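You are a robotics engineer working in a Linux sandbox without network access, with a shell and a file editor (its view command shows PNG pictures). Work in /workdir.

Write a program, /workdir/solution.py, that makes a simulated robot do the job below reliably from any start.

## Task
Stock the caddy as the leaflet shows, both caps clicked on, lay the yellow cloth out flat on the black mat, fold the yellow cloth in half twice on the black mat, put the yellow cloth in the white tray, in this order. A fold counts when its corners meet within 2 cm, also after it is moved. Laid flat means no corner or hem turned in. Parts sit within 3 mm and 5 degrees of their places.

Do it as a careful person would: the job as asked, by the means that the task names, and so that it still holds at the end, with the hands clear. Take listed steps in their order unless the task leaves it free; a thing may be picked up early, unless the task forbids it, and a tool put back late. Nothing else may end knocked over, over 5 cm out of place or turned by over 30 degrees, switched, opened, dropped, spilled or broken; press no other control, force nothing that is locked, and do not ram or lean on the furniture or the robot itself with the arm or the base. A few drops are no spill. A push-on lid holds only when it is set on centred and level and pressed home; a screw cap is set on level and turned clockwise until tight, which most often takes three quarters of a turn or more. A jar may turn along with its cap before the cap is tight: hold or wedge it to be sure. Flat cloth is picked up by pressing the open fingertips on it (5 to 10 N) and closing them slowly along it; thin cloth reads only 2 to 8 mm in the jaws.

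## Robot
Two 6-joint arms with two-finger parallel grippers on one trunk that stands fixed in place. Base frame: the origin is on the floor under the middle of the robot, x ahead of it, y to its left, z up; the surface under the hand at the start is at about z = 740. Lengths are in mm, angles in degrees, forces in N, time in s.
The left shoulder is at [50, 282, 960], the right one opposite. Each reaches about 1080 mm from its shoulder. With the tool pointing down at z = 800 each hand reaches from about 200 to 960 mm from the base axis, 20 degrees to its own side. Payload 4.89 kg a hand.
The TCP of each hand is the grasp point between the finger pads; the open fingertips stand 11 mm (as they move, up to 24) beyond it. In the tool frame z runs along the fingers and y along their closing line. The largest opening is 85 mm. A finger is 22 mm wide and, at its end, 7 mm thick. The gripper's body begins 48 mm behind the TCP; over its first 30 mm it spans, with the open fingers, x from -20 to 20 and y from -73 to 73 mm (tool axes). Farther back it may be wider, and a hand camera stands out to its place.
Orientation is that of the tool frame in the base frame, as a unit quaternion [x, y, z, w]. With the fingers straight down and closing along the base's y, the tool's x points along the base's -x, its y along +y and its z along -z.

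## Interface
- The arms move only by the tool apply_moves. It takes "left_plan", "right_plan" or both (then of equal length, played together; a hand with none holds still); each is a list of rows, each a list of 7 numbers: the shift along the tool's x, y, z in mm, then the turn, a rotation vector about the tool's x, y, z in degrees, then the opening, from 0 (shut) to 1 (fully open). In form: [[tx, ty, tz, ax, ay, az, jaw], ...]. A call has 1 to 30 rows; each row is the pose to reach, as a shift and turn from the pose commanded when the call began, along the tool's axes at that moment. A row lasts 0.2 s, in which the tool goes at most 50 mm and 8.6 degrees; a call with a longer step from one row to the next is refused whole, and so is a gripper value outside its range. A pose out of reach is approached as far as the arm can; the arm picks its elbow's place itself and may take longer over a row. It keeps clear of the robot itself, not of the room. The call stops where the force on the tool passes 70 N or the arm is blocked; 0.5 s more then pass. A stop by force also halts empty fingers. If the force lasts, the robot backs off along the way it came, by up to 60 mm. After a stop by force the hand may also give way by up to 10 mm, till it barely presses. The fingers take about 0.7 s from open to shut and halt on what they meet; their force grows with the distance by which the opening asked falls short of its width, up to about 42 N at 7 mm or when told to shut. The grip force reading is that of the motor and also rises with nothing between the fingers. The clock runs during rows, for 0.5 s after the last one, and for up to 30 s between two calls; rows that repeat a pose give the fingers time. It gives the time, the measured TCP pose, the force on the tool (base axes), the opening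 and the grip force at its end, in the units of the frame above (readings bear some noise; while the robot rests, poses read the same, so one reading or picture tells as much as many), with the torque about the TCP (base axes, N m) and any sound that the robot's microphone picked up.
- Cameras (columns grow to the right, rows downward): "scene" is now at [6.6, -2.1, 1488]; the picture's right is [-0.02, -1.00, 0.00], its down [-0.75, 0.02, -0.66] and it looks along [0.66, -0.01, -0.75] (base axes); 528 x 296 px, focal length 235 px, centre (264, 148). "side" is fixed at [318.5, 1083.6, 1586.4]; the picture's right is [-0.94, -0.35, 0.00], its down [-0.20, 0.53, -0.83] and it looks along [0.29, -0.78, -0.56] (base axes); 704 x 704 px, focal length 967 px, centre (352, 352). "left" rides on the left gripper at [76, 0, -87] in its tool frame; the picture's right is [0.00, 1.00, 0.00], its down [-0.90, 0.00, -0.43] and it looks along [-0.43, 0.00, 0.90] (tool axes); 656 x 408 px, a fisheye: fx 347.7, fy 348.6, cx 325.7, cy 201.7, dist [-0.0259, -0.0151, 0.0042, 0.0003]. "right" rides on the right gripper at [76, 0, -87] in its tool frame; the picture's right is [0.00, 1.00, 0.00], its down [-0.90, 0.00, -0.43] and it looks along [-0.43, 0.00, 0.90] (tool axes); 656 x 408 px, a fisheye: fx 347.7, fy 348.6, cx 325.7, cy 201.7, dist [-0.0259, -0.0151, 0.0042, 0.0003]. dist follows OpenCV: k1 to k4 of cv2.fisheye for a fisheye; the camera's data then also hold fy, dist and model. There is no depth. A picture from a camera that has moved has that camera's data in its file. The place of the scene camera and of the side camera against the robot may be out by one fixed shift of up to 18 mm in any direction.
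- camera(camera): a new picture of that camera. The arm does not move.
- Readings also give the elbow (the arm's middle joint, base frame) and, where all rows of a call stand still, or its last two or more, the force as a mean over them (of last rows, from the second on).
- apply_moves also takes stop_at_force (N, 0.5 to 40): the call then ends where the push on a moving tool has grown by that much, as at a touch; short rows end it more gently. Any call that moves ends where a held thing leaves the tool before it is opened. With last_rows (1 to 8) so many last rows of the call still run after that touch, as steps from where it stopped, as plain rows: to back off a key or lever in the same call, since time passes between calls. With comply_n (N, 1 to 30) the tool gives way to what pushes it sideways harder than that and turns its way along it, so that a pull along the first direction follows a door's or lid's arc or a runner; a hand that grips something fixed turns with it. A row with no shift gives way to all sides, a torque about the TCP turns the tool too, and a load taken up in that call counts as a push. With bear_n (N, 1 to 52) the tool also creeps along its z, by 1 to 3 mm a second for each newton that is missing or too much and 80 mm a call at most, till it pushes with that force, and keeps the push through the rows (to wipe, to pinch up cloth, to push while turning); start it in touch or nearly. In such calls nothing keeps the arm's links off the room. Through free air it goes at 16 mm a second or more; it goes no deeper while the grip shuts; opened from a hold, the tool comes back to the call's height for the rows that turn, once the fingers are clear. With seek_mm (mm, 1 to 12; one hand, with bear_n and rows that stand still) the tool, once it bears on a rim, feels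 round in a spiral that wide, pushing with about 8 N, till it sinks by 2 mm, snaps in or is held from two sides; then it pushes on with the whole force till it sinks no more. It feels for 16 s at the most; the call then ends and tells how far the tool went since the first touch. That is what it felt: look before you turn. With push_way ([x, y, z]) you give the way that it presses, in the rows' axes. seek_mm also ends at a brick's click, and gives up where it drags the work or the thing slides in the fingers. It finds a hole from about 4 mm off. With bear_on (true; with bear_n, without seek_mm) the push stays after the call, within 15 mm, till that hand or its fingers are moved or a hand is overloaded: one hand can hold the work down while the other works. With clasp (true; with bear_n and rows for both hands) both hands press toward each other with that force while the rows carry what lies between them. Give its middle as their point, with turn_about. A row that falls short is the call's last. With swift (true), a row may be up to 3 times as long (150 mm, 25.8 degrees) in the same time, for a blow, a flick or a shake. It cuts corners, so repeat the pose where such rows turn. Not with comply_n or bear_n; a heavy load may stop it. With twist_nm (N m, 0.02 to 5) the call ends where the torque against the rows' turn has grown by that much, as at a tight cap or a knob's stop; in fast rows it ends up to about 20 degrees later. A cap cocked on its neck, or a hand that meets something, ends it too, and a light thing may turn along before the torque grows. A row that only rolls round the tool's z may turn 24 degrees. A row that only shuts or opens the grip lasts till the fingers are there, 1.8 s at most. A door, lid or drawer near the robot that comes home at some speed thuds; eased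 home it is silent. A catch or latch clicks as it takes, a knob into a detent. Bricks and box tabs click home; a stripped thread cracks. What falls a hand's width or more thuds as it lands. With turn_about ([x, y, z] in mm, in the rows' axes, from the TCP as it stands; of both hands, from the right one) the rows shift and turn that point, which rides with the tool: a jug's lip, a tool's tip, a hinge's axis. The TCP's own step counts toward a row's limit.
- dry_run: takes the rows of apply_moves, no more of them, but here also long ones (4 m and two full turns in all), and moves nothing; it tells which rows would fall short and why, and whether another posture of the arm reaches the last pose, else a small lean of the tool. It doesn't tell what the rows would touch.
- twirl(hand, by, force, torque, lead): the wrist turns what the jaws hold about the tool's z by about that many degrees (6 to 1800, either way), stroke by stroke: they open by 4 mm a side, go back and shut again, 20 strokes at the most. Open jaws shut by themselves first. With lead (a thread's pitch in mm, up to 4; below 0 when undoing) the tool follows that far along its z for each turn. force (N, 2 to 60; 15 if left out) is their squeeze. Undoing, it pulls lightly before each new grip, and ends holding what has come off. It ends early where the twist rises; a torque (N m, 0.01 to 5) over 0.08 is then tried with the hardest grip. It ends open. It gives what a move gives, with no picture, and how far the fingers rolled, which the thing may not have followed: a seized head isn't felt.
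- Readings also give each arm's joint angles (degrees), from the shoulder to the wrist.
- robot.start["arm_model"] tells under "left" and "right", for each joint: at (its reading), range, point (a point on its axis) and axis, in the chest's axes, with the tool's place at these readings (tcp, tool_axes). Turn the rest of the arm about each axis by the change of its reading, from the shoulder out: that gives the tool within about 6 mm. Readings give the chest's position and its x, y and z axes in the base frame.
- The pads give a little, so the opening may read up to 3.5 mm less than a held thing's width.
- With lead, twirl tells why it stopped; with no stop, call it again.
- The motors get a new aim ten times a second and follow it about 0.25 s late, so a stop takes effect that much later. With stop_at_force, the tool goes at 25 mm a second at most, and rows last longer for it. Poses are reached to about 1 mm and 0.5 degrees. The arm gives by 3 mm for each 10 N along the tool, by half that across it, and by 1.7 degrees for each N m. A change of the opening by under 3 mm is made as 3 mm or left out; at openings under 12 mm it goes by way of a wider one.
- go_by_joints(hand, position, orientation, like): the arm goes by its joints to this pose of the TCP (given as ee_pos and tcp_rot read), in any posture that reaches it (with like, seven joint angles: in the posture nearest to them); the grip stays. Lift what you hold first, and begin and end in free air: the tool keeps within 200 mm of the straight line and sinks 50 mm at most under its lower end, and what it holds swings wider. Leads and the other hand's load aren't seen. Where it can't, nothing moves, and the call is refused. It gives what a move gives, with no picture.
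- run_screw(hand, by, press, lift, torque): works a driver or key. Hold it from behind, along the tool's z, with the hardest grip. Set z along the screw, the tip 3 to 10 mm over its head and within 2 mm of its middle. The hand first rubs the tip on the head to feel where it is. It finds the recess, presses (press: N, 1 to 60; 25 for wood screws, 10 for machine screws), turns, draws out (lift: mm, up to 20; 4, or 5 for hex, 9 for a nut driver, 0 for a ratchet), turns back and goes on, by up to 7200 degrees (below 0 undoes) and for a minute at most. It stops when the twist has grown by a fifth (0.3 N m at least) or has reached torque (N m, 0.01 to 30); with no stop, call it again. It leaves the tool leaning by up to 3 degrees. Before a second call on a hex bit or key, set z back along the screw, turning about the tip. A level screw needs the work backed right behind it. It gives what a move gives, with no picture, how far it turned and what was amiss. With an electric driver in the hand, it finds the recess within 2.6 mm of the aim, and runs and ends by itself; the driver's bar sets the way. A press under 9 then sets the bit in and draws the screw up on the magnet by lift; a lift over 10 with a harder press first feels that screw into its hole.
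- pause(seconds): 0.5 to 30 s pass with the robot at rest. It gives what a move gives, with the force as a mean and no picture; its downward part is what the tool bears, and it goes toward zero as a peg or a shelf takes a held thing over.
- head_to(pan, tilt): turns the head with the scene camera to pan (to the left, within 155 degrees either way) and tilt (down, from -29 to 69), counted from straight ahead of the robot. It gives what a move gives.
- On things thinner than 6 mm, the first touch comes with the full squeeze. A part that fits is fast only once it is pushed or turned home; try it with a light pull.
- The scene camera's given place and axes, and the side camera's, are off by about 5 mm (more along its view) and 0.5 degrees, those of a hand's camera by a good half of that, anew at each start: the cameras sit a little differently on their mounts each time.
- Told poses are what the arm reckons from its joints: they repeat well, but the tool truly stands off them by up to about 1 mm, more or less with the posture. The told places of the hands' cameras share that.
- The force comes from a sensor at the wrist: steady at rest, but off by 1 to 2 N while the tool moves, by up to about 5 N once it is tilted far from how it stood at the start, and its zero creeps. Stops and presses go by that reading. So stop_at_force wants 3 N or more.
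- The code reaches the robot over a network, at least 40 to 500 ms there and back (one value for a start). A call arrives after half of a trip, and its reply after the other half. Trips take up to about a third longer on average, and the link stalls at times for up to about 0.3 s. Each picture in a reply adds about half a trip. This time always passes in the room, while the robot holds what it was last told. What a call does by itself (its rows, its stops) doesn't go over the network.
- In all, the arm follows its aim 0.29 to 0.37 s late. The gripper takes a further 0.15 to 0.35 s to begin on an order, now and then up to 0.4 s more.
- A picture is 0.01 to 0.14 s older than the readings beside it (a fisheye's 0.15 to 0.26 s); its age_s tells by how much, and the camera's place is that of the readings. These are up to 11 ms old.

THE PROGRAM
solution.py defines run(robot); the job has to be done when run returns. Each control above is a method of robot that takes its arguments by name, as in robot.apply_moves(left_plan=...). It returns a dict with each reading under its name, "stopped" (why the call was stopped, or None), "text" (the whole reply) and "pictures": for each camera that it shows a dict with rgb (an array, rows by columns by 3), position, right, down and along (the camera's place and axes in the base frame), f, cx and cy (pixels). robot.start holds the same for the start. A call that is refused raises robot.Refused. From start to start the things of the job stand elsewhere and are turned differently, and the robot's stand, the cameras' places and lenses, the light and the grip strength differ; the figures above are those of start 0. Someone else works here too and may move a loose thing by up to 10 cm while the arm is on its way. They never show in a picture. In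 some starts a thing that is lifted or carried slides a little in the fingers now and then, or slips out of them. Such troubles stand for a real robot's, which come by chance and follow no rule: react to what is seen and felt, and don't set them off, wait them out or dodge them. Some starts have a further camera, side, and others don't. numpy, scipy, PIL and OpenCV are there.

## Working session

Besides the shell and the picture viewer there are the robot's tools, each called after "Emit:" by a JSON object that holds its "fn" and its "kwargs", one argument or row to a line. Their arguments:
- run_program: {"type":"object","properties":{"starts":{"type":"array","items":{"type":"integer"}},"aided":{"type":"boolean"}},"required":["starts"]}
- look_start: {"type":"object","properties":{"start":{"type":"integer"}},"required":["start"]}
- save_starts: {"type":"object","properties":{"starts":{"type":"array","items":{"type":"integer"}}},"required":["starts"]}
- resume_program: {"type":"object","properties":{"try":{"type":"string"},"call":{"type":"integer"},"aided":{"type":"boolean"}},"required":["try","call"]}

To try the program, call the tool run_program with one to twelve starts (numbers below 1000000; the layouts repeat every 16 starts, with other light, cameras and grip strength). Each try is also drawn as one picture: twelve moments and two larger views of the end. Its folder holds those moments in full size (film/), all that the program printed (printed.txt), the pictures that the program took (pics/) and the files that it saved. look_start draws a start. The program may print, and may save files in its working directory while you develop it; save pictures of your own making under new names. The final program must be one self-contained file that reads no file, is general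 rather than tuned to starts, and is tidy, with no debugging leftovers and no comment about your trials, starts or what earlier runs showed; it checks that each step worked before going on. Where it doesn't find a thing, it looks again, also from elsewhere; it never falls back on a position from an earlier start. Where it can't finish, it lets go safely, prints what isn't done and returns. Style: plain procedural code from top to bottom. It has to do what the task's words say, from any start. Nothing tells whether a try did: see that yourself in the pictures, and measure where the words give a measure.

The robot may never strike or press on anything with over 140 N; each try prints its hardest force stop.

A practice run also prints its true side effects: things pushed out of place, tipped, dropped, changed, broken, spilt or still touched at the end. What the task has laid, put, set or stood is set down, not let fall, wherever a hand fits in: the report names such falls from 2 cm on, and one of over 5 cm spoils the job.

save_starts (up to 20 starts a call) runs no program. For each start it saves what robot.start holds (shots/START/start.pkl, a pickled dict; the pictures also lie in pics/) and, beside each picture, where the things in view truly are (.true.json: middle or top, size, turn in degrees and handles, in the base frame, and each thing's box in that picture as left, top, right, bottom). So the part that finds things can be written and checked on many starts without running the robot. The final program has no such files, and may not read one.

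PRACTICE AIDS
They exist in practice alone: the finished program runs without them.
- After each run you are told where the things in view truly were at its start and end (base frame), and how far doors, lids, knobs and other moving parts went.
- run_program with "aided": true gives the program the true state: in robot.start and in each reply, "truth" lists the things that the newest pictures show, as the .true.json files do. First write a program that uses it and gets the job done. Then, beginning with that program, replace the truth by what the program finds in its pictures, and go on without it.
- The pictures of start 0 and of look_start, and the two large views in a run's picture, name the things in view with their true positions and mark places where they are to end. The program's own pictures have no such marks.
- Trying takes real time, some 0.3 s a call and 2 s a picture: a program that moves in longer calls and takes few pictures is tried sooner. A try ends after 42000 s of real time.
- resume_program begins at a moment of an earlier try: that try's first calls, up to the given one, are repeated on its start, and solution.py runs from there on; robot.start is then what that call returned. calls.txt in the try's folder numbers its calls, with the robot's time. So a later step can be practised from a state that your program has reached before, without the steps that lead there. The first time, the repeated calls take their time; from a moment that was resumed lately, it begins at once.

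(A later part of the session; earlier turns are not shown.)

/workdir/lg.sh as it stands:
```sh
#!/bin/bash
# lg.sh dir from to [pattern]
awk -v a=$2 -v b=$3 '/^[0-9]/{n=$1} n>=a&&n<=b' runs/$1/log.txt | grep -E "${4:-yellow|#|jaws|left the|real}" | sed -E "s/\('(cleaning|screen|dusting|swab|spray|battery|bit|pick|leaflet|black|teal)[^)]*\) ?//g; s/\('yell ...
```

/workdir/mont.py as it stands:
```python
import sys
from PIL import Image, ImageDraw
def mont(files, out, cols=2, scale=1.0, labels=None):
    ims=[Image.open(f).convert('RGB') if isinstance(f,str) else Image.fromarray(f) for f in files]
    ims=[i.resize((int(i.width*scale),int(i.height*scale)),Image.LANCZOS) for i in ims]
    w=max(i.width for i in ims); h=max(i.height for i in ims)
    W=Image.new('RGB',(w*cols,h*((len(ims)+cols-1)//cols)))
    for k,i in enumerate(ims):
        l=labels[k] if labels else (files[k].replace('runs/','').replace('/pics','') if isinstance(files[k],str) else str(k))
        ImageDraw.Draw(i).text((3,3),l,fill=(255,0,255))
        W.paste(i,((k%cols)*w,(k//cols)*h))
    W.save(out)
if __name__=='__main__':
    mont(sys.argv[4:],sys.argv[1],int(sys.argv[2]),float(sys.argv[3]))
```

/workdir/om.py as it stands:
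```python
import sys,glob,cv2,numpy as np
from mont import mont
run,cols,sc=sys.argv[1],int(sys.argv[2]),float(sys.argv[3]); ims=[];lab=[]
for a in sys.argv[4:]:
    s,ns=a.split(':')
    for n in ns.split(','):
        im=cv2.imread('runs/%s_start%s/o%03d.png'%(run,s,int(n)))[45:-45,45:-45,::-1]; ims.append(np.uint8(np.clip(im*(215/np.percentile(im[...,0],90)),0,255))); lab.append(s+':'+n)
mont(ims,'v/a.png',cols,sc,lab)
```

Emit:
{"fn": "run_program", "kwargs": {
  "starts": [160,161,162,163,164,165,166,167,168,169,170,171],
  "aided": true
}}

```text
start 160: the program ran to its end; ended at 1141 s after 540 calls; force stops 0; side effects: polish cloth is still touched; picture: runs/037_start160/film.png
truly, at the start (base frame, mm): cleaning caddy middle [785.0, 333.0, 756.0], turned 168.0 degrees; screen spray middle [548.0, 345.0, 792.0], turned -125.0 degrees; dusting brush middle [615.0, 270.0, 787.0], turned -102.0 degrees; swab tube middle [493.0, 355.0, 773.0], turned 165.0 degrees; spray cap middle [620.0, 320.0, 754.0], turned 44.0 degrees; swab tube top middle [571.0, 399.0, 750.0], turned -161.0 degrees; yellow cloth middle [924.0, -416.0, 759.0], its own corners [[915.0, -433.0, 741.0], [1016.0, -378.0, 741.0], [949.0, -462.0, 773.0], [812.0, -466.0, 741.0]], 23% lying open; black mat top [683.0, -21.0, 742.0], turned -91.0 degrees; white tray top [604.0, -384.0, 744.0], turned -91.0 degrees; white tray middle [604.0, -384.0, 752.0], turned -91.0 degrees; battery packet middle [549.0, -563.0, 748.0], turned 2.0 degrees; bit packet middle [669.0, -566.0, 748.0], turned -5.0 degrees; pick tin middle [764.0, -568.0, 748.0], turned -91.0 degrees; teal kit box inner wall middle [641.0, -689.0, 741.0], turned to -0.0 degrees (shut 90.0, open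 0.0); teal kit box wall top middle [641.0, -718.0, 741.0], turned to -0.0 degrees (shut 90.0, open 0.0)
truly, at the end (base frame, mm): cleaning caddy middle [786.0, 333.0, 756.0], turned 168.0 degrees; screen spray middle [832.0, 323.0, 797.0], turned -126.0 degrees; dusting brush middle [783.0, 334.0, 793.0], turned -46.0 degrees; swab tube middle [741.0, 343.0, 779.0], turned 165.0 degrees; spray cap middle [832.0, 323.0, 840.0], turned 39.0 degrees; swab tube top middle [741.0, 343.0, 813.0], turned -161.0 degrees; yellow cloth middle [506.0, -37.0, 760.0], its own corners [[496.0, 111.0, 808.0], [557.0, 6.0, 754.0], [463.0, -229.0, 743.0], [603.0, -13.0, 745.0]], 31% lying open; black mat top [683.0, -21.0, 742.0], turned -91.0 degrees; white tray top [604.0, -384.0, 744.0], turned -91.0 degrees; white tray middle [604.0, -384.0, 752.0], turned -91.0 degrees
truly, parts that move: teal kit box inner wall turns from 90 (shut) to 0 (open) degrees: -0 at the start, -0 to -0 on the way, -0 at the end; teal kit box wall top turns from 90 (shut) to 0 (open) degrees: -0 at the start, -0 to -0 on the way, -0 at the end; teal kit box right front ear turns from 90 (shut) to 0 (open) degrees: -0 at the start, -0 to -0 on the way, -0 at the end; teal kit box left front ear turns from 90 (shut) to 0 (open) degrees: -0 at the start, -0 to -0 on the way, -0 at the end
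Not done: time

start 161: the program ran to its end; ended at 1249 s after 554 calls; force stops 0; side effects: polish cloth is still touched; picture: runs/037_start161/film.png
truly, at the start (base frame, mm): cleaning caddy middle [785.0, 301.0, 756.0], turned 97.0 degrees; screen spray middle [609.0, 378.0, 792.0], turned -163.0 degrees; dusting brush middle [498.0, 273.0, 787.0], turned -13.0 degrees; swab tube middle [697.0, 299.0, 773.0], turned -139.0 degrees; spray cap middle [516.0, 366.0, 754.0], turned -176.0 degrees; swab tube top middle [608.0, 277.0, 750.0], turned -98.0 degrees; yellow cloth middle [972.0, -387.0, 757.0], its own corners [[955.0, -403.0, 741.0], [1066.0, -358.0, 741.0], [1033.0, -310.0, 741.0], [826.0, -426.0, 741.0]], 32% lying open; black mat top [704.0, -37.0, 742.0], turned -88.0 degrees; white tray top [649.0, -404.0, 744.0], turned -88.0 degrees; white tray middle [649.0, -404.0, 752.0], turned -88.0 degrees
truly, at the end (base frame, mm): cleaning caddy middle [785.0, 301.0, 756.0], turned 97.0 degrees; screen spray middle [792.0, 256.0, 797.0], turned -163.0 degrees; dusting brush middle [786.0, 303.0, 793.0], turned -13.0 degrees; swab tube middle [779.0, 347.0, 779.0], turned -134.0 degrees; spray cap middle [792.0, 256.0, 840.0], turned 174.0 degrees; swab tube top middle [779.0, 347.0, 813.0], turned -97.0 degrees; yellow cloth middle [578.0, -179.0, 757.0], its own corners [[742.0, -114.0, 757.0], [598.0, -187.0, 743.0], [456.0, -245.0, 787.0], [569.0, -73.0, 759.0]], 41% lying open; black mat top [704.0, -37.0, 742.0], turned -88.0 degrees; white tray top [649.0, -404.0, 744.0], turned -88.0 degrees; white tray middle [649.0, -404.0, 752.0], turned -88.0 degrees; leaflet middle [1055.0, 53.0, 873.0], turned -90.0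 degrees; battery packet middle [606.0, -586.0, 748.0], turned 5.0 degrees; bit packet middle [726.0, -581.0, 748.0], turned -2.0 degrees
truly, parts that move: teal kit box right front ear turns from 90 (shut) to 0 (open) degrees: -0 at the start, -0 to -0 on the way, -0 at the end; teal kit box inner wall turns from 90 (shut) to 0 (open) degrees: -0 at the start, -0 to -0 on the way, -0 at the end; teal kit box wall top turns from 90 (shut) to 0 (open) degrees: -0 at the start, -0 to -0 on the way, -0 at the end; teal kit box left front ear turns from 90 (shut) to 0 (open) degrees: -0 at the start, -0 to -0 on the way, -0 at the end
Not done: time

start 162: the program ran to its end; ended at 796 s after 401 calls; force stops 0; side effects: none; picture: runs/037_start162/film.png
truly, at the start (base frame, mm): cleaning caddy middle [677.0, 258.0, 758.0], turned 86.0 degrees; screen spray middle [513.0, 321.0, 792.0], turned 173.0 degrees; dusting brush middle [488.0, 430.0, 787.0], turned -172.0 degrees; swab tube middle [534.0, 393.0, 773.0], turned 75.0 degrees; spray cap middle [438.0, 427.0, 754.0], turned 144.0 degrees; swab tube top middle [859.0, 337.0, 750.0], turned -33.0 degrees; yellow cloth middle [823.0, -295.0, 760.0], its own corners [[805.0, -305.0, 741.0], [910.0, -273.0, 742.0], [814.0, -351.0, 761.0], [718.0, -346.0, 741.0]], 20% lying open; black mat top [618.0, -2.0, 742.0], turned -94.0 degrees; white tray top [523.0, -361.0, 744.0], turned -94.0 degrees; white tray middle [523.0, -361.0, 752.0], turned -94.0 degrees; bit packet middle [581.0, -545.0, 748.0], turned -8.0 degrees; pick tin middle [676.0, -552.0, 748.0], turned -94.0 degrees
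truly, at the end (base frame, mm): cleaning caddy middle [677.0, 258.0, 758.0], turned 86.0 degrees; screen spray middle [675.0, 213.0, 800.0], turned 173.0 degrees; dusting brush middle [677.0, 260.0, 794.0], turned 113.0 degrees; swab tube middle [681.0, 305.0, 780.0], turned 75.0 degrees; spray cap middle [675.0, 214.0, 843.0], turned 144.0 degrees; swab tube top middle [681.0, 306.0, 813.0], turned -32.0 degrees; yellow cloth middle [518.0, -360.0, 749.0], its own corners [[456.0, -277.0, 745.0], [471.0, -279.0, 750.0], [451.0, -281.0, 749.0], [448.0, -298.0, 748.0]], 26% lying open; black mat top [618.0, -2.0, 742.0], turned -94.0 degrees; white tray top [523.0, -361.0, 744.0], turned -94.0 degrees; battery packet middle [461.0, -537.0, 748.0], turned -1.0 degrees; white tray middle [523.0, -361.0, 752.0], turned -94.0 degrees; bit packet middle [581.0, -545.0, 748.0], turned -8.0 degrees; teal kit box inner wall middle [547.0, -667.0, 741.0], turned to -0.0 degrees (shut 90.0, open 0.0); pick tin middle [676.0, -552.0, 748.0], turned -94.0 degrees; teal kit box right front ear middle [416.0, -717.0, 741.0], turned to -0.0 degrees (shut 90.0, open 0.0); teal kit box wall top middle [545.0, -696.0, 741.0], turned to -0.0 degrees (shut 90.0, open 0.0)
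truly, parts that move: teal kit box inner wall turns from 90 (shut) to 0 (open) degrees: -0 at the start, -0 to -0 on the way, -0 at the end; teal kit box right front ear turns from 90 (shut) to 0 (open) degrees: -0 at the start, -0 to -0 on the way, -0 at the end; teal kit box wall top turns from 90 (shut) to 0 (open) degrees: -0 at the start, -0 to -0 on the way, -0 at the end; teal kit box left front ear turns from 90 (shut) to 0 (open) degrees: -0 at the start, -0 to -0 on the way, -0 at the end; teal kit box front wall turns from 90 (shut) to 0 (open) degrees: -0 at the start, -0 to -0 on the way, -0 at the end
Done.

start 163: the program ran to its end; ended at 1245 s after 632 calls; force stops 0; side effects: polish cloth is still touched; picture: runs/037_start163/film.png
truly, at the start (base frame, mm): cleaning caddy middle [652.0, 300.0, 757.0], turned -166.0 degrees; screen spray middle [610.0, 388.0, 792.0], turned 44.0 degrees; dusting brush middle [839.0, 375.0, 787.0], turned -45.0 degrees; swab tube middle [518.0, 348.0, 773.0], turned -36.0 degrees; spray cap middle [454.0, 295.0, 754.0], turned -43.0 degrees; swab tube top middle [647.0, 449.0, 750.0], turned 175.0 degrees; yellow cloth middle [899.0, -352.0, 759.0], its own corners [[884.0, -367.0, 741.0], [1001.0, -331.0, 742.0], [897.0, -388.0, 775.0], [792.0, -400.0, 741.0]], 21% lying open; black mat top [683.0, 35.0, 742.0], turned -83.0 degrees; white tray top [658.0, -336.0, 744.0], turned -83.0 degrees; white tray middle [658.0, -336.0, 752.0], turned -83.0 degrees; battery packet middle [630.0, -520.0, 748.0], turned 10.0 degrees
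truly, at the end (base frame, mm): cleaning caddy middle [652.0, 300.0, 757.0], turned -166.0 degrees; screen spray middle [699.0, 314.0, 799.0], turned 43.0 degrees; dusting brush middle [650.0, 301.0, 794.0], turned -46.0 degrees; swab tube middle [607.0, 289.0, 781.0], turned -36.0 degrees; spray cap middle [698.0, 315.0, 841.0], turned -44.0 degrees; swab tube top middle [607.0, 291.0, 814.0], turned 175.0 degrees; yellow cloth middle [578.0, -91.0, 753.0], its own corners [[675.0, 20.0, 773.0], [656.0, -134.0, 764.0], [460.0, -184.0, 793.0], [612.0, -110.0, 750.0]], 31% lying open; black mat top [683.0, 35.0, 742.0], turned -83.0 degrees; white tray top [658.0, -336.0, 744.0], turned -83.0 degrees; white tray middle [658.0, -336.0, 752.0], turned -83.0 degrees; leaflet middle [1022.0, 154.0, 873.0], turned -81.0 degrees; battery packet middle [630.0, -520.0, 748.0], turned 10.0 degrees; bit packet middle [749.0, -506.0, 748.0], turned 3.0 degrees
truly, parts that move: teal kit box right front ear turns from 90 (shut) to 0 (open) degrees: -0 at the start, -0 to -0 on the way, -0 at the end; teal kit box inner wall turns from 90 (shut) to 0 (open) degrees: -0 at the start, -0 to -0 on the way, -0 at the end; teal kit box wall top turns from 90 (shut) to 0 (open) degrees: -0 at the start, -0 to -0 on the way, -0 at the end; teal kit box front wall turns from 90 (shut) to 0 (open) degrees: -0 at the start, -0 to -0 on the way, -0 at the end; teal kit box left front ear turns from 90 (shut) to 0 (open) degrees: -0 at the start, -0 to -0 on the way, -0 at the end
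Not done: time

start 164: the program ran to its end; ended at 1267 s after 600 calls; force stops 0; side effects: polish cloth is still touched; picture: runs/037_start164/film.png
truly, at the start (base frame, mm): cleaning caddy middle [604.0, 376.0, 756.0], turned -113.0 degrees; screen spray middle [434.0, 412.0, 792.0], turned 98.0 degrees; dusting brush middle [440.0, 340.0, 787.0], turned 55.0 degrees; swab tube middle [496.0, 359.0, 773.0], turned -36.0 degrees; spray cap middle [350.0, 437.0, 754.0], turned -151.0 degrees; swab tube top middle [504.0, 408.0, 750.0], turned -60.0 degrees; yellow cloth middle [838.0, -318.0, 760.0], its own corners [[835.0, -335.0, 741.0], [942.0, -280.0, 742.0], [858.0, -372.0, 768.0], [723.0, -353.0, 741.0]], 22% lying open; black mat top [584.0, 41.0, 742.0], turned -86.0 degrees; white tray top [540.0, -328.0, 744.0], turned -86.0 degrees; white tray middle [540.0, -328.0, 752.0], turned -86.0 degrees; bit packet middle [622.0, -503.0, 748.0], turned 0.0 degrees; pick tin middle [717.0, -496.0, 748.0], turned -86.0 degrees; battery packet middle [503.0, -511.0, 748.0], turned 7.0 degrees; leaflet middle [937.0, 81.0, 873.0], turned -85.0 degrees
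truly, at the end (base frame, mm): cleaning caddy middle [605.0, 376.0, 756.0], turned -113.0 degrees; screen spray middle [623.0, 419.0, 797.0], turned 98.0 degrees; dusting brush middle [604.0, 374.0, 793.0], turned 71.0 degrees; swab tube middle [586.0, 332.0, 779.0], turned -37.0 degrees; spray cap middle [623.0, 419.0, 840.0], turned -153.0 degrees; swab tube top middle [586.0, 332.0, 813.0], turned -60.0 degrees; yellow cloth middle [407.0, 9.0, 751.0], its own corners [[378.0, 165.0, 781.0], [446.0, 35.0, 749.0], [397.0, -185.0, 754.0], [471.0, 40.0, 762.0]], 32% lying open; black mat top [584.0, 41.0, 742.0], turned -86.0 degrees; white tray top [540.0, -328.0, 744.0], turned -86.0 degrees; white tray middle [540.0, -328.0, 752.0], turned -86.0 degrees; battery packet middle [503.0, -511.0, 748.0], turned 7.0 degrees; bit packet middle [622.0, -503.0, 748.0], turned 0.0 degrees
truly, parts that move: teal kit box inner wall turns from 90 (shut) to 0 (open) degrees: -0 at the start, -0 to -0 on the way, -0 at the end; teal kit box right front ear turns from 90 (shut) to 0 (open) degrees: -0 at the start, -0 to -0 on the way, -0 at the end; teal kit box wall top turns from 90 (shut) to 0 (open) degrees: -0 at the start, -0 to -0 on the way, -0 at the end; teal kit box front wall turns from 90 (shut) to 0 (open) degrees: -0 at the start, -0 to -0 on the way, -0 at the end; teal kit box left front ear turns from 90 (shut) to 0 (open) degrees: -0 at the start, -0 to -0 on the way, -0 at the end
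Not done: time

start 165: the program ran to its end; ended at 1251 s after 612 calls; force stops 0; side effects: polish cloth is still touched; picture: runs/037_start165/film.png
truly, at the start (base frame, mm): cleaning caddy middle [638.0, 447.0, 756.0], turned -91.0 degrees; screen spray middle [776.0, 437.0, 792.0], turned -93.0 degrees; dusting brush middle [450.0, 435.0, 787.0], turned 81.0 degrees; swab tube middle [708.0, 440.0, 773.0], turned 35.0 degrees; spray cap middle [514.0, 379.0, 754.0], turned -151.0 degrees; swab tube top middle [737.0, 530.0, 750.0], turned 170.0 degrees; yellow cloth middle [933.0, -240.0, 761.0], its own corners [[910.0, -261.0, 741.0], [1008.0, -211.0, 742.0], [933.0, -291.0, 778.0], [852.0, -307.0, 741.0]], 20% lying open; black mat top [654.0, 117.0, 742.0], turned -87.0 degrees; white tray top [606.0, -252.0, 744.0], turned -87.0 degrees; white tray middle [606.0, -252.0, 752.0], turned -87.0 degrees; battery packet middle [567.0, -434.0, 748.0], turned 6.0 degrees; bit packet middle [687.0, -427.0, 748.0], turned -1.0 degrees; pick tin middle [782.0, -421.0, 748.0], turned -87.0 degrees; leaflet middle [1001.0, 186.0, 873.0], turned -85.0 degrees; teal kit box inner wall middle [670.0, -552.0, 741.0], turned to -0.0 degrees (shut 90.0, open 0.0)
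truly, at the end (base frame, mm): cleaning caddy middle [638.0, 447.0, 756.0], turned -91.0 degrees; screen spray middle [639.0, 494.0, 798.0], turned -136.0 degrees; dusting brush middle [638.0, 445.0, 793.0], turned 81.0 degrees; swab tube middle [638.0, 400.0, 779.0], turned -34.0 degrees; spray cap middle [639.0, 494.0, 840.0], turned -152.0 degrees; swab tube top middle [638.0, 400.0, 813.0], turned 95.0 degrees; yellow cloth middle [484.0, 74.0, 751.0], its own corners [[431.0, -98.0, 748.0], [573.0, 102.0, 756.0], [471.0, 241.0, 744.0], [559.0, 42.0, 743.0]], 40% lying open; white tray top [607.0, -252.0, 744.0], turned -87.0 degrees; white tray middle [607.0, -252.0, 752.0], turned -87.0 degrees; leaflet middle [1001.0, 186.0, 873.0], turned -85.0 degrees
truly, parts that move: teal kit box inner wall turns from 90 (shut) to 0 (open) degrees: -0 at the start, -0 to -0 on the way, -0 at the end; teal kit box right front ear turns from 90 (shut) to 0 (open) degrees: -0 at the start, -0 to -0 on the way, -0 at the end; teal kit box wall top turns from 90 (shut) to 0 (open) degrees: -0 at the start, -0 to -0 on the way, -0 at the end; teal kit box front wall turns from 90 (shut) to 0 (open) degrees: -0 at the start, -0 to -0 on the way, -0 at the end; teal kit box left front ear turns from 90 (shut) to 0 (open) degrees: -0 at the start, -0 to -0 on the way, -0 at the end
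Not done: time

start 166: the program ran to its end; ended at 1546 s after 656 calls; force stops 0; side effects: polish cloth is still touched; picture: runs/037_start166/film.png
truly, at the start (base frame, mm): cleaning caddy middle [575.0, 273.0, 758.0], turned 92.0 degrees; screen spray middle [444.0, 349.0, 792.0], turned -5.0 degrees; dusting brush middle [384.0, 336.0, 787.0], turned -24.0 degrees; swab tube middle [483.0, 403.0, 773.0], turned 154.0 degrees; spray cap middle [559.0, 406.0, 754.0], turned 136.0 degrees; swab tube top middle [789.0, 355.0, 750.0], turned 104.0 degrees; yellow cloth middle [755.0, -411.0, 769.0], its own corners [[744.0, -405.0, 741.0], [828.0, -366.0, 744.0], [693.0, -391.0, 748.0], [647.0, -396.0, 742.0]], 20% lying open; black mat top [558.0, -3.0, 742.0], turned -97.0 degrees; white tray top [445.0, -357.0, 744.0], turned -97.0 degrees; white tray middle [445.0, -357.0, 752.0], turned -97.0 degrees; bit packet middle [493.0, -544.0, 748.0], turned -11.0 degrees; pick tin middle [587.0, -555.0, 748.0], turned -97.0 degrees; battery packet middle [374.0, -529.0, 748.0], turned -4.0 degrees; leaflet middle [912.0, -9.0, 873.0], turned -99.0 degrees
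truly, at the end (base frame, mm): cleaning caddy middle [575.0, 273.0, 758.0], turned 92.0 degrees; screen spray middle [578.0, 226.0, 800.0], turned 47.0 degrees; dusting brush middle [574.0, 275.0, 794.0], turned -24.0 degrees; swab tube middle [573.0, 320.0, 780.0], turned 154.0 degrees; spray cap middle [578.0, 227.0, 842.0], turned 137.0 degrees; swab tube top middle [573.0, 320.0, 813.0], turned 104.0 degrees; yellow cloth middle [374.0, -31.0, 753.0], its own corners [[393.0, -188.0, 748.0], [404.0, -113.0, 743.0], [379.0, 105.0, 768.0], [390.0, 98.0, 751.0]], 23% lying open; black mat top [558.0, -3.0, 742.0], turned -97.0 degrees; white tray top [445.0, -357.0, 744.0], turned -97.0 degrees
truly, parts that move: teal kit box inner wall turns from 90 (shut) to 0 (open) degrees: -0 at the start, -0 to -0 on the way, -0 at the end; teal kit box wall top turns from 90 (shut) to 0 (open) degrees: -0 at the start, -0 to -0 on the way, -0 at the end; teal kit box front wall turns from 90 (shut) to 0 (open) degrees: -0 at the start, -0 to -0 on the way, -0 at the end; teal kit box left front ear turns from 90 (shut) to 0 (open) degrees: -0 at the start, -0 to -0 on the way, -0 at the end; teal kit box right front ear turns from 90 (shut) to 0 (open) degrees: -0 at the start, -0 to -0 on the way, -0 at the end
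Not done: time

start 167: the program ran to its end; ended at 1190 s after 550 calls; force stops 0; side effects: polish cloth is still touched; picture: runs/037_start167/film.png
truly, at the start (base frame, mm): cleaning caddy middle [762.0, 356.0, 756.0], turned -176.0 degrees; screen spray middle [602.0, 297.0, 792.0], turned -162.0 degrees; dusting brush middle [596.0, 376.0, 787.0], turned -50.0 degrees; swab tube middle [529.0, 302.0, 773.0], turned -17.0 degrees; spray cap middle [476.0, 247.0, 754.0], turned -140.0 degrees; swab tube top middle [539.0, 361.0, 750.0], turned 76.0 degrees; yellow cloth middle [883.0, -337.0, 763.0], its own corners [[873.0, -345.0, 741.0], [982.0, -318.0, 742.0], [879.0, -392.0, 774.0], [778.0, -367.0, 741.0]], 23% lying open; black mat top [697.0, -37.0, 742.0], turned -90.0 degrees; white tray top [626.0, -402.0, 744.0], turned -90.0 degrees; white tray middle [626.0, -402.0, 752.0], turned -90.0 degrees; bit packet middle [696.0, -582.0, 748.0], turned -4.0 degrees; pick tin middle [791.0, -583.0, 748.0], turned -90.0 degrees; battery packet middle [576.0, -582.0, 748.0], turned 3.0 degrees
truly, at the end (base frame, mm): cleaning caddy middle [762.0, 356.0, 756.0], turned -176.0 degrees; screen spray middle [809.0, 358.0, 797.0], turned -122.0 degrees; dusting brush middle [761.0, 355.0, 793.0], turned -50.0 degrees; swab tube middle [716.0, 352.0, 779.0], turned -17.0 degrees; spray cap middle [809.0, 358.0, 840.0], turned -139.0 degrees; swab tube top middle [716.0, 352.0, 813.0], turned 76.0 degrees; yellow cloth middle [545.0, -79.0, 765.0], its own corners [[505.0, -202.0, 809.0], [655.0, -120.0, 760.0], [500.0, 82.0, 793.0], [615.0, -52.0, 745.0]], 37% lying open; black mat top [697.0, -37.0, 742.0], turned -90.0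 degrees; white tray top [626.0, -402.0, 744.0], turned -90.0 degrees; white tray middle [626.0, -402.0, 752.0], turned -90.0 degrees; battery packet middle [576.0, -582.0, 748.0], turned 3.0 degrees; bit packet middle [696.0, -582.0, 748.0], turned -4.0 degrees
truly, parts that move: teal kit box right front ear turns from 90 (shut) to 0 (open) degrees: -0 at the start, -0 to -0 on the way, -0 at the end; teal kit box inner wall turns from 90 (shut) to 0 (open) degrees: -0 at the start, -0 to -0 on the way, -0 at the end; teal kit box wall top turns from 90 (shut) to 0 (open) degrees: -0 at the start, -0 to -0 on the way, -0 at the end; teal kit box left front ear turns from 90 (shut) to 0 (open) degrees: -0 at the start, -0 to -0 on the way, -0 at the end
Not done: time

start 168: the program ran to its end; ended at 1538 s after 798 calls; force stops 0; side effects: polish cloth is still touched; picture: runs/037_start168/film.png
truly, at the start (base frame, mm): cleaning caddy middle [664.0, 370.0, 758.0], turned -174.0 degrees; screen spray middle [504.0, 373.0, 792.0], turned -68.0 degrees; dusting brush middle [439.0, 490.0, 787.0], turned -144.0 degrees; swab tube middle [437.0, 438.0, 773.0], turned 3.0 degrees; spray cap middle [390.0, 396.0, 754.0], turned 176.0 degrees; swab tube top middle [688.0, 497.0, 750.0], turned -33.0 degrees; yellow cloth middle [835.0, -194.0, 763.0], its own corners [[826.0, -210.0, 741.0], [935.0, -186.0, 741.0], [865.0, -205.0, 800.0], [724.0, -207.0, 741.0]], 22% lying open; black mat top [595.0, 105.0, 742.0], turned -84.0 degrees; white tray top [563.0, -265.0, 744.0], turned -84.0 degrees; white tray middle [563.0, -265.0, 752.0], turned -84.0 degrees; bit packet middle [650.0, -437.0, 748.0], turned 2.0 degrees; pick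 tin middle [745.0, -428.0, 748.0], turned -84.0 degrees; battery packet middle [531.0, -449.0, 748.0], turned 9.0 degrees
truly, at the end (base frame, mm): cleaning caddy middle [665.0, 370.0, 758.0], turned -174.0 degrees; screen spray middle [712.0, 377.0, 799.0], turned -68.0 degrees; dusting brush middle [663.0, 372.0, 794.0], turned 158.0 degrees; swab tube middle [618.0, 366.0, 781.0], turned 1.0 degrees; spray cap middle [712.0, 379.0, 842.0], turned 173.0 degrees; swab tube top middle [618.0, 368.0, 814.0], turned -34.0 degrees; yellow cloth middle [636.0, 73.0, 930.0], its own corners [[623.0, 220.0, 1075.0], [653.0, -57.0, 1082.0], [685.0, -67.0, 799.0], [623.0, 189.0, 805.0]], 13% lying open; black mat top [595.0, 105.0, 742.0], turned -84.0 degrees; white tray top [563.0, -265.0, 744.0], turned -84.0 degrees; white tray middle [563.0, -265.0, 752.0], turned -84.0 degrees; leaflet middle [951.0, 166.0, 873.0], turned -83.0 degrees
truly, parts that move: teal kit box right front ear turns from 90 (shut) to 0 (open) degrees: -0 at the start, -0 to -0 on the way, -0 at the end; teal kit box inner wall turns from 90 (shut) to 0 (open) degrees: -0 at the start, -0 to -0 on the way, -0 at the end; teal kit box wall top turns from 90 (shut) to 0 (open) degrees: -0 at the start, -0 to -0 on the way, -0 at the end; teal kit box front wall turns from 90 (shut) to 0 (open) degrees: -0 at the start, -0 to -0 on the way, -0 at the end
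Not done: time

start 169: the program ran to its end; ended at 1201 s after 537 calls; force stops 0; side effects: polish cloth is still touched; picture: runs/037_start169/film.png
truly, at the start (base frame, mm): cleaning caddy middle [606.0, 279.0, 756.0], turned -42.0 degrees; screen spray middle [373.0, 345.0, 792.0], turned 1.0 degrees; dusting brush middle [487.0, 252.0, 787.0], turned 44.0 degrees; swab tube middle [698.0, 179.0, 773.0], turned 6.0 degrees; spray cap middle [400.0, 204.0, 754.0], turned -92.0 degrees; swab tube top middle [405.0, 256.0, 750.0], turned -113.0 degrees; yellow cloth middle [755.0, -367.0, 760.0], its own corners [[737.0, -380.0, 741.0], [836.0, -323.0, 742.0], [739.0, -433.0, 755.0], [671.0, -440.0, 743.0]], 19% lying open; black mat top [556.0, -87.0, 742.0], turned -88.0 degrees; white tray top [498.0, -454.0, 744.0], turned -88.0 degrees; white tray middle [498.0, -454.0, 752.0], turned -88.0 degrees; leaflet middle [917.0, -17.0, 873.0], turned -88.0 degrees; bit packet middle [574.0, -631.0, 748.0], turned -2.0 degrees; pick tin middle [668.0, -628.0, 748.0], turned -88.0 degrees; battery packet middle [454.0, -635.0, 748.0], turned 5.0 degrees
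truly, at the end (base frame, mm): cleaning caddy middle [606.0, 279.0, 756.0], turned -42.0 degrees; screen spray middle [571.0, 310.0, 797.0], turned 1.0 degrees; dusting brush middle [608.0, 277.0, 793.0], turned 55.0 degrees; swab tube middle [642.0, 247.0, 779.0], turned 5.0 degrees; spray cap middle [571.0, 310.0, 840.0], turned -62.0 degrees; swab tube top middle [642.0, 247.0, 813.0], turned -114.0 degrees; yellow cloth middle [389.0, -80.0, 759.0], its own corners [[436.0, 3.0, 764.0], [363.0, -226.0, 743.0], [509.0, -124.0, 745.0], [365.0, -14.0, 811.0]], 36% lying open; black mat top [556.0, -87.0, 742.0], turned -88.0 degrees; white tray top [498.0, -454.0, 744.0], turned -88.0 degrees; white tray middle [498.0, -454.0, 752.0], turned -88.0 degrees; battery packet middle [454.0, -635.0, 748.0], turned 5.0 degrees; bit packet middle [574.0, -631.0, 748.0], turned -2.0 degrees
truly, parts that move: teal kit box inner wall turns from 90 (shut) to 0 (open) degrees: -0 at the start, -0 to -0 on the way, -0 at the end; teal kit box wall top turns from 90 (shut) to 0 (open) degrees: -0 at the start, -0 to -0 on the way, -0 at the end; teal kit box front wall turns from 90 (shut) to 0 (open) degrees: -0 at the start, -0 to -0 on the way, -0 at the end; teal kit box left front ear turns from 90 (shut) to 0 (open) degrees: -0 at the start, -0 to -0 on the way, -0 at the end
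Not done: time

start 170: the program ran to its end; ended at 660 s after 303 calls; force stops 0; side effects: none; picture: runs/037_start170/film.png
truly, at the start (base frame, mm): cleaning caddy middle [627.0, 406.0, 756.0], turned -164.0 degrees; screen spray middle [761.0, 353.0, 792.0], turned 1.0 degrees; dusting brush middle [484.0, 330.0, 787.0], turned -70.0 degrees; swab tube middle [700.0, 296.0, 773.0], turned 176.0 degrees; spray cap middle [567.0, 301.0, 754.0], turned 152.0 degrees; swab tube top middle [476.0, 413.0, 750.0], turned 157.0 degrees; yellow cloth middle [932.0, -305.0, 765.0], its own corners [[919.0, -321.0, 742.0], [1030.0, -302.0, 742.0], [907.0, -366.0, 741.0], [839.0, -339.0, 741.0]], 19% lying open; black mat top [652.0, 14.0, 742.0], turned -88.0 degrees; white tray top [597.0, -354.0, 744.0], turned -88.0 degrees; white tray middle [597.0, -354.0, 752.0], turned -88.0 degrees; battery packet middle [555.0, -536.0, 748.0], turned 5.0 degrees; bit packet middle [675.0, -531.0, 748.0], turned -2.0 degrees
truly, at the end (base frame, mm): cleaning caddy middle [627.0, 406.0, 756.0], turned -164.0 degrees; screen spray middle [672.0, 418.0, 797.0], turned 1.0 degrees; dusting brush middle [625.0, 405.0, 793.0], turned -70.0 degrees; swab tube middle [583.0, 393.0, 779.0], turned 176.0 degrees; spray cap middle [672.0, 418.0, 840.0], turned 126.0 degrees; swab tube top middle [583.0, 393.0, 813.0], turned 157.0 degrees; yellow cloth middle [605.0, -369.0, 749.0], its own corners [[520.0, -300.0, 760.0], [530.0, -296.0, 746.0], [537.0, -303.0, 745.0], [544.0, -326.0, 759.0]], 28% lying open; black mat top [652.0, 14.0, 742.0], turned -88.0 degrees; white tray top [597.0, -354.0, 744.0], turned -88.0 degrees; battery packet middle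 [555.0, -536.0, 748.0], turned 5.0 degrees; white tray middle [597.0, -354.0, 752.0], turned -88.0 degrees; bit packet middle [675.0, -531.0, 748.0], turned -2.0 degrees; teal kit box right front ear middle [530.0, -719.0, 741.0], turned to -0.0 degrees (shut 90.0, open 0.0); teal kit box inner wall middle [655.0, -656.0, 741.0], turned to -0.0 degrees (shut 90.0, open 0.0); teal kit box wall top middle [656.0, -684.0, 741.0], turned to -0.0 degrees (shut 90.0, open 0.0); pick tin middle [770.0, -527.0, 748.0], turned -88.0 degrees
truly, parts that move: teal kit box right front ear turns from 90 (shut) to 0 (open) degrees: -0 at the start, -0 to -0 on the way, -0 at the end; teal kit box inner wall turns from 90 (shut) to 0 (open) degrees: -0 at the start, -0 to -0 on the way, -0 at the end; teal kit box wall top turns from 90 (shut) to 0 (open) degrees: -0 at the start, -0 to -0 on the way, -0 at the end; teal kit box left front ear turns from 90 (shut) to 0 (open) degrees: -0 at the start, -0 to -0 on the way, -0 at the end; teal kit box front wall turns from 90 (shut) to 0 (open) degrees: -0 at the start, -0 to -0 on the way, -0 at the end
Done.

start 171: the program ran to its end; ended at 1193 s after 615 calls; force stops 0; side effects: polish cloth is still touched; picture: runs/037_start171/film.png
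truly, at the start (base frame, mm): cleaning caddy middle [624.0, 347.0, 758.0], turned -39.0 degrees; screen spray middle [757.0, 410.0, 792.0], turned 102.0 degrees; dusting brush middle [837.0, 482.0, 787.0], turned 87.0 degrees; swab tube middle [496.0, 387.0, 773.0], turned -35.0 degrees; spray cap middle [579.0, 457.0, 754.0], turned 111.0 degrees; swab tube top middle [524.0, 451.0, 750.0], turned 31.0 degrees; yellow cloth middle [916.0, -341.0, 761.0], its own corners [[905.0, -341.0, 741.0], [1033.0, -357.0, 742.0], [865.0, -395.0, 768.0], [814.0, -316.0, 741.0]], 22% lying open; black mat top [692.0, 84.0, 742.0], turned -90.0 degrees; white tray top [624.0, -281.0, 744.0], turned -90.0 degrees; white tray middle [624.0, -281.0, 752.0], turned -90.0 degrees; bit packet middle [695.0, -461.0, 748.0], turned -4.0 degrees; pick tin middle [790.0, -460.0, 748.0], turned -90.0 degrees; battery packet middle [575.0, -462.0, 748.0], turned 3.0 degrees; teal kit box inner wall middle [671.0, -585.0, 741.0], turned to -0.0 degrees (shut 90.0, open 0.0); leaflet middle [1044.0, 153.0, 873.0], turned -92.0 degrees; teal kit box wall top middle [671.0, -614.0, 741.0], turned to -0.0 degrees (shut 90.0, open 0.0)
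truly, at the end (base frame, mm): cleaning caddy middle [624.0, 347.0, 758.0], turned -39.0 degrees; screen spray middle [588.0, 379.0, 798.0], turned 99.0 degrees; dusting brush middle [626.0, 348.0, 794.0], turned 87.0 degrees; swab tube middle [660.0, 319.0, 781.0], turned -35.0 degrees; spray cap middle [588.0, 380.0, 841.0], turned -57.0 degrees; swab tube top middle [660.0, 320.0, 815.0], turned -170.0 degrees; yellow cloth middle [586.0, 59.0, 749.0], its own corners [[467.0, 151.0, 744.0], [645.0, 153.0, 743.0], [752.0, -25.0, 752.0], [555.0, -64.0, 760.0]], 54% lying open; black mat top [692.0, 84.0, 742.0], turned -90.0 degrees; white tray top [624.0, -281.0, 744.0], turned -90.0 degrees; white tray middle [624.0, -281.0, 752.0], turned -90.0 degrees; battery packet middle [575.0, -462.0, 748.0], turned 3.0 degrees; bit packet middle [695.0, -461.0, 748.0], turned -4.0 degrees
truly, parts that move: teal kit box inner wall turns from 90 (shut) to 0 (open) degrees: -0 at the start, -0 to -0 on the way, -0 at the end; teal kit box wall top turns from 90 (shut) to 0 (open) degrees: -0 at the start, -0 to -0 on the way, -0 at the end; teal kit box right front ear turns from 90 (shut) to 0 (open) degrees: -0 at the start, -0 to -0 on the way, -0 at the end; teal kit box front wall turns from 90 (shut) to 0 (open) degrees: -0 at the start, -0 to -0 on the way, -0 at the end; teal kit box left front ear turns from 90 (shut) to 0 (open) degrees: -0 at the start, -0 to -0 on the way, -0 at the end
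Not done: time
```

```bash
cd /workdir && cat > summ.py <<'E'
import sys,re,glob
for d in sorted(glob.glob('runs/%s_*'%sys.argv[1])):
    if len(sys.argv)>2 and d.split('start')[1] not in sys.argv[2:]: continue
    out=[]; n=0; who=''; on=False
    for l in open(d+'/log.txt'):
        if l.startswith('  # V'): out.append('='.join(l.split()[2:])); continue
        m=re.match(r'(\d+) (\S+)',l)
        if m:
            n,who=m.groups(); last=l
            if not on: continue
            if 'approached' in l: out.append('SHORT:%s@%s'%(who.split('/')[0],n))
            elif 'left the tool' in l: out.append('LEFT@%s'%n)
            elif 'passed' in l or 'block' in l: out.append('STOP:%s@%s'%(who,n))
            elif 'meet' in l: out.append('MEET@%s'%n)
            if 'pinch/go_through' in l: out.append(''.join(a+'%.0f'%float(b) for a,b in re.findall(r' ([lr]) \[.*?w([\d.]+)',l)))
        elif '# TRUE' in l and 'take_trail' not in last: out.append('>%d@%s'%(100*float(l.split(']] ')[1].split()[0]),n)+('g'+l.split('gaps')[1].split(',')[1].strip() if do=='fold1' else 'g'+l.split(',')[-1].strip(' ]\n') if do in('fold2','tray') else '') if on else '')
        elif '# DO' in l: do=l.split()[2]; out.append('| '+do); on=True
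    print(d[14:],' '.join(out))
E
python3 summ.py 037
```

```text
160 put=hang  | open r3 l2 >36@203 | open r4 l4 >28@241 | open r3 l4 >34@278 | open r3 l4 >28@316 | open r4 l4 >32@353 | open r3 l4 >41@393 | open r4 l4 >32@431 | open r2 l2 >37@471 | open r3 l2 >40@510 | open r8 l3
161 put=hang  | open r3 l3 r2 >68@220 | open r3 l3 r3 >45@267 | open r3 l4 >53@308 | open r4 l3 >34@345 | open r4 l4 >39@389 | open r3 l2 >43@428 | open r3 l4 >34@468 | open r3 l3 >26@505 | open r4 l4 >27@542 | open r4
162 put=drag  | open r4 l3 r2 >69@215 | open r2 l3 r3 >56@261 | hem l3r2 >82@281 | hem l2r7 >98@301 | iron >98@314 | fold1 l2r2 >50@341g19 | fold2 l3r3 >26@368g21 | tray r10 >26@400g30
163 put=drag  | open r3 l3 r2 >94@197 | iron >97@210 | hem l2r3 >100@230 | hem l3r2 >98@250 | hem l3r3 >100@270 | hem l3r2 >98@290 | hem l3r3 >100@310 | open r3 l2 >39@351 | open r4 l3 >36@388 | open r4 l4 >40@428 | open r4 >35@452 | open r3 >28@473 | open r9 >28@493 | open r8 l2 >38@530 | open r2 l2 >43@570 | open r3 l3 r4 >42@616 | open r3
164 put=hang  | open r3 l10 r3 >95@198 | iron >95@211 | hem l2r3 >100@231 | fold1 l3r3 >50@258g15 | fold2 l3r4 >27@285g25 | tray r4 LEFT@310 >24@317g66 | open r4 >19@338 | open r4 >31@359 | open r4 l4 >31@396 | open r3 l3 >46@434 | open r4 l2 >35@474 | open r3 l2 >46@514 | open r2 l3 r4 >40@560 | open r3 l2 >31@596 | open
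165 put=hang  | open r4 l3 r2 >70@205 | hem l3r3 >100@225 | iron >100@238 | hem l3r2 >100@258 | fold1 l3r3 >50@285g13 | fold2 l4r2 >26@312g24 | tray r3 >25@344g64 | open r4 >21@365 | open r3 l4 >42@406 | hem l3r3 >52@426 | open r4 l8 >34@467 | open r3 l3 >28@505 | open r3 l3 >37@541 | open r5 l3 >37@578 | open r2 l3
166 put=drag  | open r4 l4 r3 >93@227 | iron >93@248 | hem l3r3 >99@268 | iron >100@289 | hem l2r3 >100@309 | iron >99@322 | fold1 l2r2 >52@349g12 | fold2 l3r4 SHORT:carry@359 >26@368g16 | tray r9 >27@400g28 | open r3 >22@424 | open r4 >20@450 | open r5 >20@475 | open r3 l3 r2 >94@522 | iron >98@543 | fold1 l2r2 >51@570g11 | fold2 l4r2 SHORT:carry@580 SHORT:leave_cloth@582 >26@589g24 | open r4 >23@613 | open r4 l3 >24@650 | open r2
167 put=hang  | open r4 l4 >44@195 | open r4 l3 >49@235 | open r3 l3 r2 >47@281 | open r2 l3 >27@318 | open r3 l4 >40@355 | open r4 l3 r2 >74@401 | open r3 l3 >42@440 | open r4 l3 r2 >80@487 | open r4 l3 >33@528 | open r2 l3
168 put=hang  | open r4 l7 >41@196 | open r8 l3 r3 >97@242 | iron >98@263 | hem l2r2 >100@283 | iron >100@296 | hem l3r3 >100@316 | iron >100@329 | hem l3r2 >99@349 | iron >62@362 | open r2 l3 r3 >43@408 | open r3 l3 r2 >96@454 | iron >97@475 | hem l3r7 >97@495 | iron >98@508 | hem l3r3 >99@528 | iron >99@541 | hem l2r3 >100@561 | iron >99@574 | hem l3r3 >100@594 | fold1 l2r3 >49@621g12 | fold2 l3r3 >27@648g24 | tray r3 >25@680g45 | open r4 >22@700 | open r1 l3 r2 >52@747 | hem l2r2 >94@767 | iron >94@788 | hem l2r2
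169 put=hang  | open r4 l4 >41@191 | open r4 l3 >40@232 | open r3 l3 >33@273 | open r3 l3 >43@313 | open r3 l4 >36@353 | open r3 l2 >49@393 | open r3 l2 >30@434 | open r2 l5 >39@471 | open r3 l4 >42@511 | open r3 l3
170 put=drag  | open r4 l3 >53@196 | hem l3r2 >100@216 | fold1 l3r2 >53@243g34 | fold2 l6r3 >27@270g24 | tray r8 >28@302g36
171 put=drag  | open r4 l3 >37@190 | open r3 l3 >42@231 | open r3 l3 >33@271 | open r4 l4 r3 >80@318 | hem l3r2 >97@338 | iron >97@351 | fold1 l3r2 >51@378g23 | fold2 l3r3 >27@405g35 | tray r10 >25@437g44 | open r4 >19@457 | open r4 >20@483 | open r3 l4 >28@525 | open r5 l4 >34@566 | open r3 l2 r3 >54@613 | hem
```

```bash
cd /workdir && ./lg.sh 037_start160 204 241 '.' | cut -c1-135 | grep -v -E "levels|still"; ls runs/037_start160 | grep '^o' | tr '\n' ' '; ls runs/037_start169 | grep '^o' | tr '\n' ' '; ls runs/037_start161 | grep '^o' | tr '\n' ' '
```

```text
204 hover/go_through 11 t407 2s r [520,104,810] F[0,0,0] w56.0 g0  
205 hover/go_through 8 t410 4s r [518,104,773] F[0,1,1] w56.3 g0  
206 CAM right pinch/<genexpr>
207 pinch/work_fingers 9 t413 6s r [519,104,765] F[0,0,6] w56.8 g2  
208 pinch/work_fingers 13 t416 14s r [510,79,772] F[1,5,8] w6.7 g18  
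209 pinch/go_through 3 t418 10s r [508,78,780] F[0,0,-1] w3.5 g30  
210 CAM right take_tip/pinch [[506,104,748],[515,80,755],[575,-167,746],[511,-182,743]],0.34,780.0)
211 carry/go_through 30 t425 23s r [835,17,1127] F[3,-2,-3] w3.5 g30  
212 carry/go_through 2 t427 5s r [835,17,1128] F[3,-3,-3] w3.5 g30  
213 carry/go_through 14 t430 12s r [424,-214,808] F[1,0,-1] w3.5 g29  
214 take_trailing_corner/go_through 14 t434 11s l [722,-10,1030] F[1,0,0] w85.1 g0  
215 CAM left open_out/take_trailing_corner [[401,-213,736],[421,-209,783],[618,-61,746],[682,-133,743]],0.33,809.0)
  # TRUE [[401,-213,736],[421,-209,783],[618,-61,746],[682,-133,743]] 0.33 809.00 gaps [51,96,249,265,275,292]
  # tip [   5.04 -121.65] 0.00
216 hover/go_through 17 t438 13s l [666,-146,812] F[0,1,0] w56.3 g0  
217 hover/go_through 8 t441 8s l [667,-145,775] F[1,1,5] w56.3 g0  
218 CAM left pinch/<genexpr> [[402,-214,736],[421,-209,783],[618,-61,746],[682,-134,743]],0.33,809.0)
219 pinch/work_fingers 9 t444 10s l [667,-145,765] F[0,1,7] w56.8 g1  
220 pinch/work_fingers 13 t447 14s l [640,-150,769] F[3,2,6] w4.5 g9  
221 pinch/go_through 3 t449 7s l [638,-149,778] F[0,0,0] w4.5 g8  
222 CAM left take_tip/pinch [[405,-223,732],[421,-209,783],[609,-61,745],[639,-143,751]],0,809.0)
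223 carry/go_through 15 t453 19s l [635,61,1086] F[1,-2,0] w4.5 g8 r [631,-163,1086] F[0,2,0] w3.5 g30  
224 carry/go_through 13 t455 6s l [636,67,1086] F[0,-1,0] w4.5 g9 r [631,-168,1086] F[0,2,-1] w3.5 g30 row 5 (right hand): the force on
225 CAM scene open_out/hang_between [[628,-177,993],[626,-165,1060],[654,70,972],[638,73,1060]],0.16,1085.0)
226 carry/go_through 17 t459 17s l [493,70,826] F[1,-2,0] w4.5 g8 r [489,-166,826] F[1,3,0] w3.5 g30  
227 leave_cloth/go_through 2 t461 4s r [490,-166,826] F[1,3,0] w3.5 g30  
228 leave_cloth/go_through 8 t463 9s r [489,-166,789] F[0,3,1] w3.5 g30  
229 leave_cloth/jaws 1 t465 7s r [490,-167,789] F[0,1,0] w49.9 g0  
230 rise/go_through 4 t466 5s r [489,-167,899] F[1,1,0] w49.9 g0  
231 take_trailing_corner/go_through 15 t470 11s r [746,-90,1029] F[0,1,0] w49.9 g0  
232 CAM right open_out/take_trailing_corner [[518,-161,743],[461,-170,755],[553,76,743],[496,76,800]],0.28,824.0)
  # TRUE [[518,-161,743],[461,-170,755],[553,76,743],[496,76,800]] 0.28 824.00 gaps [59,81,240,245,253,263]
233 leave_cloth/go_through 2 t472 4s l [495,70,826] F[1,0,0] w4.5 g8  
234 leave_cloth/go_through 8 t474 7s l [495,70,790] F[0,0,0] w4.5 g9  
235 leave_cloth/jaws 1 t476 5s l [495,70,790] F[0,0,0] w49.9 g0 r [746,-90,1029] F[0,1,0] w49.9 g0  
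236 rise/go_through 4 t478 3s l [494,70,900] F[1,1,-1] w49.9 g0  
237 park/go_through 11 t481 2s l [430,440,998] F[1,1,0] w85.1 g0  
238 see_cloth/go_through 6 t483 1s r [579,-67,1076] F[0,1,0] w49.9 g0  
239 CAM right stand_back/see_cloth [[518,-161,743],[460,-170,755],[552,76,743],[528,73,758]],0.29,780.0)
240 see_cloth/go_through 6 t485 1s r [747,-92,1083] F[0,0,-1] w49.9 g0  
241 CAM right stand_back/see_cloth
  # outline 2 True 0.29 [-229.68 -179.19] [-132.8   131.09]
  # TRUE [[518,-161,743],[460,-170,755],[552,76,743],[528,73,758]] 0.29 780.00 gaps [28,60,235,239,252,263]
  # DO open
  # tip [-216.62  130.73] 0.00
o163.png o174.png o191.png o203.png o215.png o241.png o252.png o278.png o290.png o316.png o327.png o353.png o364.png o381.png o393.png o405.png o431.png o442.png o459.png o471.png o482.png o498.png o510.png o521.png o538.png o153.png o165.png o182.png o191.png o203.png o220.png o232.png o243.png o273.png o284.png o301.png o313.png o324.png o341.png o353.png o364.png o381.png o393.png o404.png o434.png o445.png o462.png o471.png o482.png o499.png o511.png o523.png o174.png o185.png o201.png o220.png o231.png o248.png o267.png o279.png o296.png o308.png o319.png o345.png o356.png o373.png o389.png o400.png o416.png o428.png o440.png o456.png o468.png o479.png o505.png o516.png o542.png o553.png 
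```

```bash
cd /workdir && python3 om.py 037 9 0.55 160:174,191,203,364,381,393,442,459,471 169:165,182,191,284,301,313,324,341,353 161:185,201,220,231,248,267,279,296,308 && for s in 160 169 161; do awk '/CAM right open_out\/take_trailing/{print $1, prev} /leave_cloth\/jaws/{prev=c} /carry\/go_through/{c=$0}' runs/037_start$s/log.txt | cut -c1-120 | head -4; done; ls runs/037_start160/pics | grep -v -E 'left|right' | tr '\n' ' '
```

```text
191 185 carry/go_through 17 t372 17s l [492.6, 73.1, 827.1] F[0, -1, 0] w2.4 g30 r [487.7, -166.3, 826.9] F[0, 2, 0] w3.
232 226 carry/go_through 17 t459 17s l [493.8, 70.6, 826.5] F[1, -2, 0] w4.5 g8 r [489.9, -166.8, 826.0] F[1, 3, 0] w3.5
269 263 carry/go_through 17 t540 32s l [493.8, 79.9, 826.4] F[0, -1, 0] w4.0 g6 r [489.2, -173.2, 825.3] F[1, 2, 0] w2.9
307 301 carry/go_through 17 t622 29s l [495.2, 75.0, 825.8] F[1, -1, 0] w3.5 g11 r [489.6, -169.2, 825.8] F[1, 2, 0] w3.
182 176 carry/go_through 15 t372 17s l [360.3, -2.1, 826.8] F[1, -3, 0] w3.7 g13 r [369.5, -245.7, 825.0] F[1, 2, 0] w4.
220 214 carry/go_through 15 t459 15s l [360.0, 25.3, 825.4] F[0, -1, 0] w2.8 g9 r [370.4, -268.8, 825.4] F[0, 0, 0] w4.0
260 254 carry/go_through 15 t553 26s l [360.5, 27.6, 825.2] F[0, 0, 0] w2.8 g8 r [368.2, -273.2, 826.2] F[0, 0, 0] w2.8 
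301 295 carry/go_through 15 t644 23s l [359.6, 26.6, 826.6] F[0, -1, 1] w3.1 g9 r [368.6, -273.2, 827.5] F[0, 1, 0] w2.8
201 195 carry/go_through 17 t415 16s l [506.5, 77.1, 826.4] F[1, -1, 0] w3.3 g5 r [519.4, -227.2, 826.1] F[2, -1, 1] w3.
248 242 carry/go_through 17 t524 15s l [505.9, 72.8, 827.0] F[0, -2, 1] w3.3 g6 r [519.0, -221.4, 826.5] F[2, 0, 0] w3.3
296 290 carry/go_through 17 t638 36s l [508.5, 52.8, 825.7] F[0, -2, 1] w4.1 g7 r [520.1, -202.3, 825.7] F[1, 0, 0] w3.3
336 330 carry/go_through 17 t732 23s l [506.7, 75.8, 826.5] F[0, -2, 1] w3.0 g5 r [520.6, -223.8, 826.1] F[1, 1, 0] w4.1
000_scene.json 000_scene.png 000_side.json 000_side.png 220_scene.json 220_scene.png 264_scene.json 264_scene.png 303_scene.json 303_scene.png 343_scene.json 343_scene.png 382_scene.json 382_scene.png 421_scene.json 421_scene.png 464_scene.json 464_scene.png 502_scene.json 502_scene.png 542_scene.json 542_scene.png 583_scene.json 583_scene.png 
```

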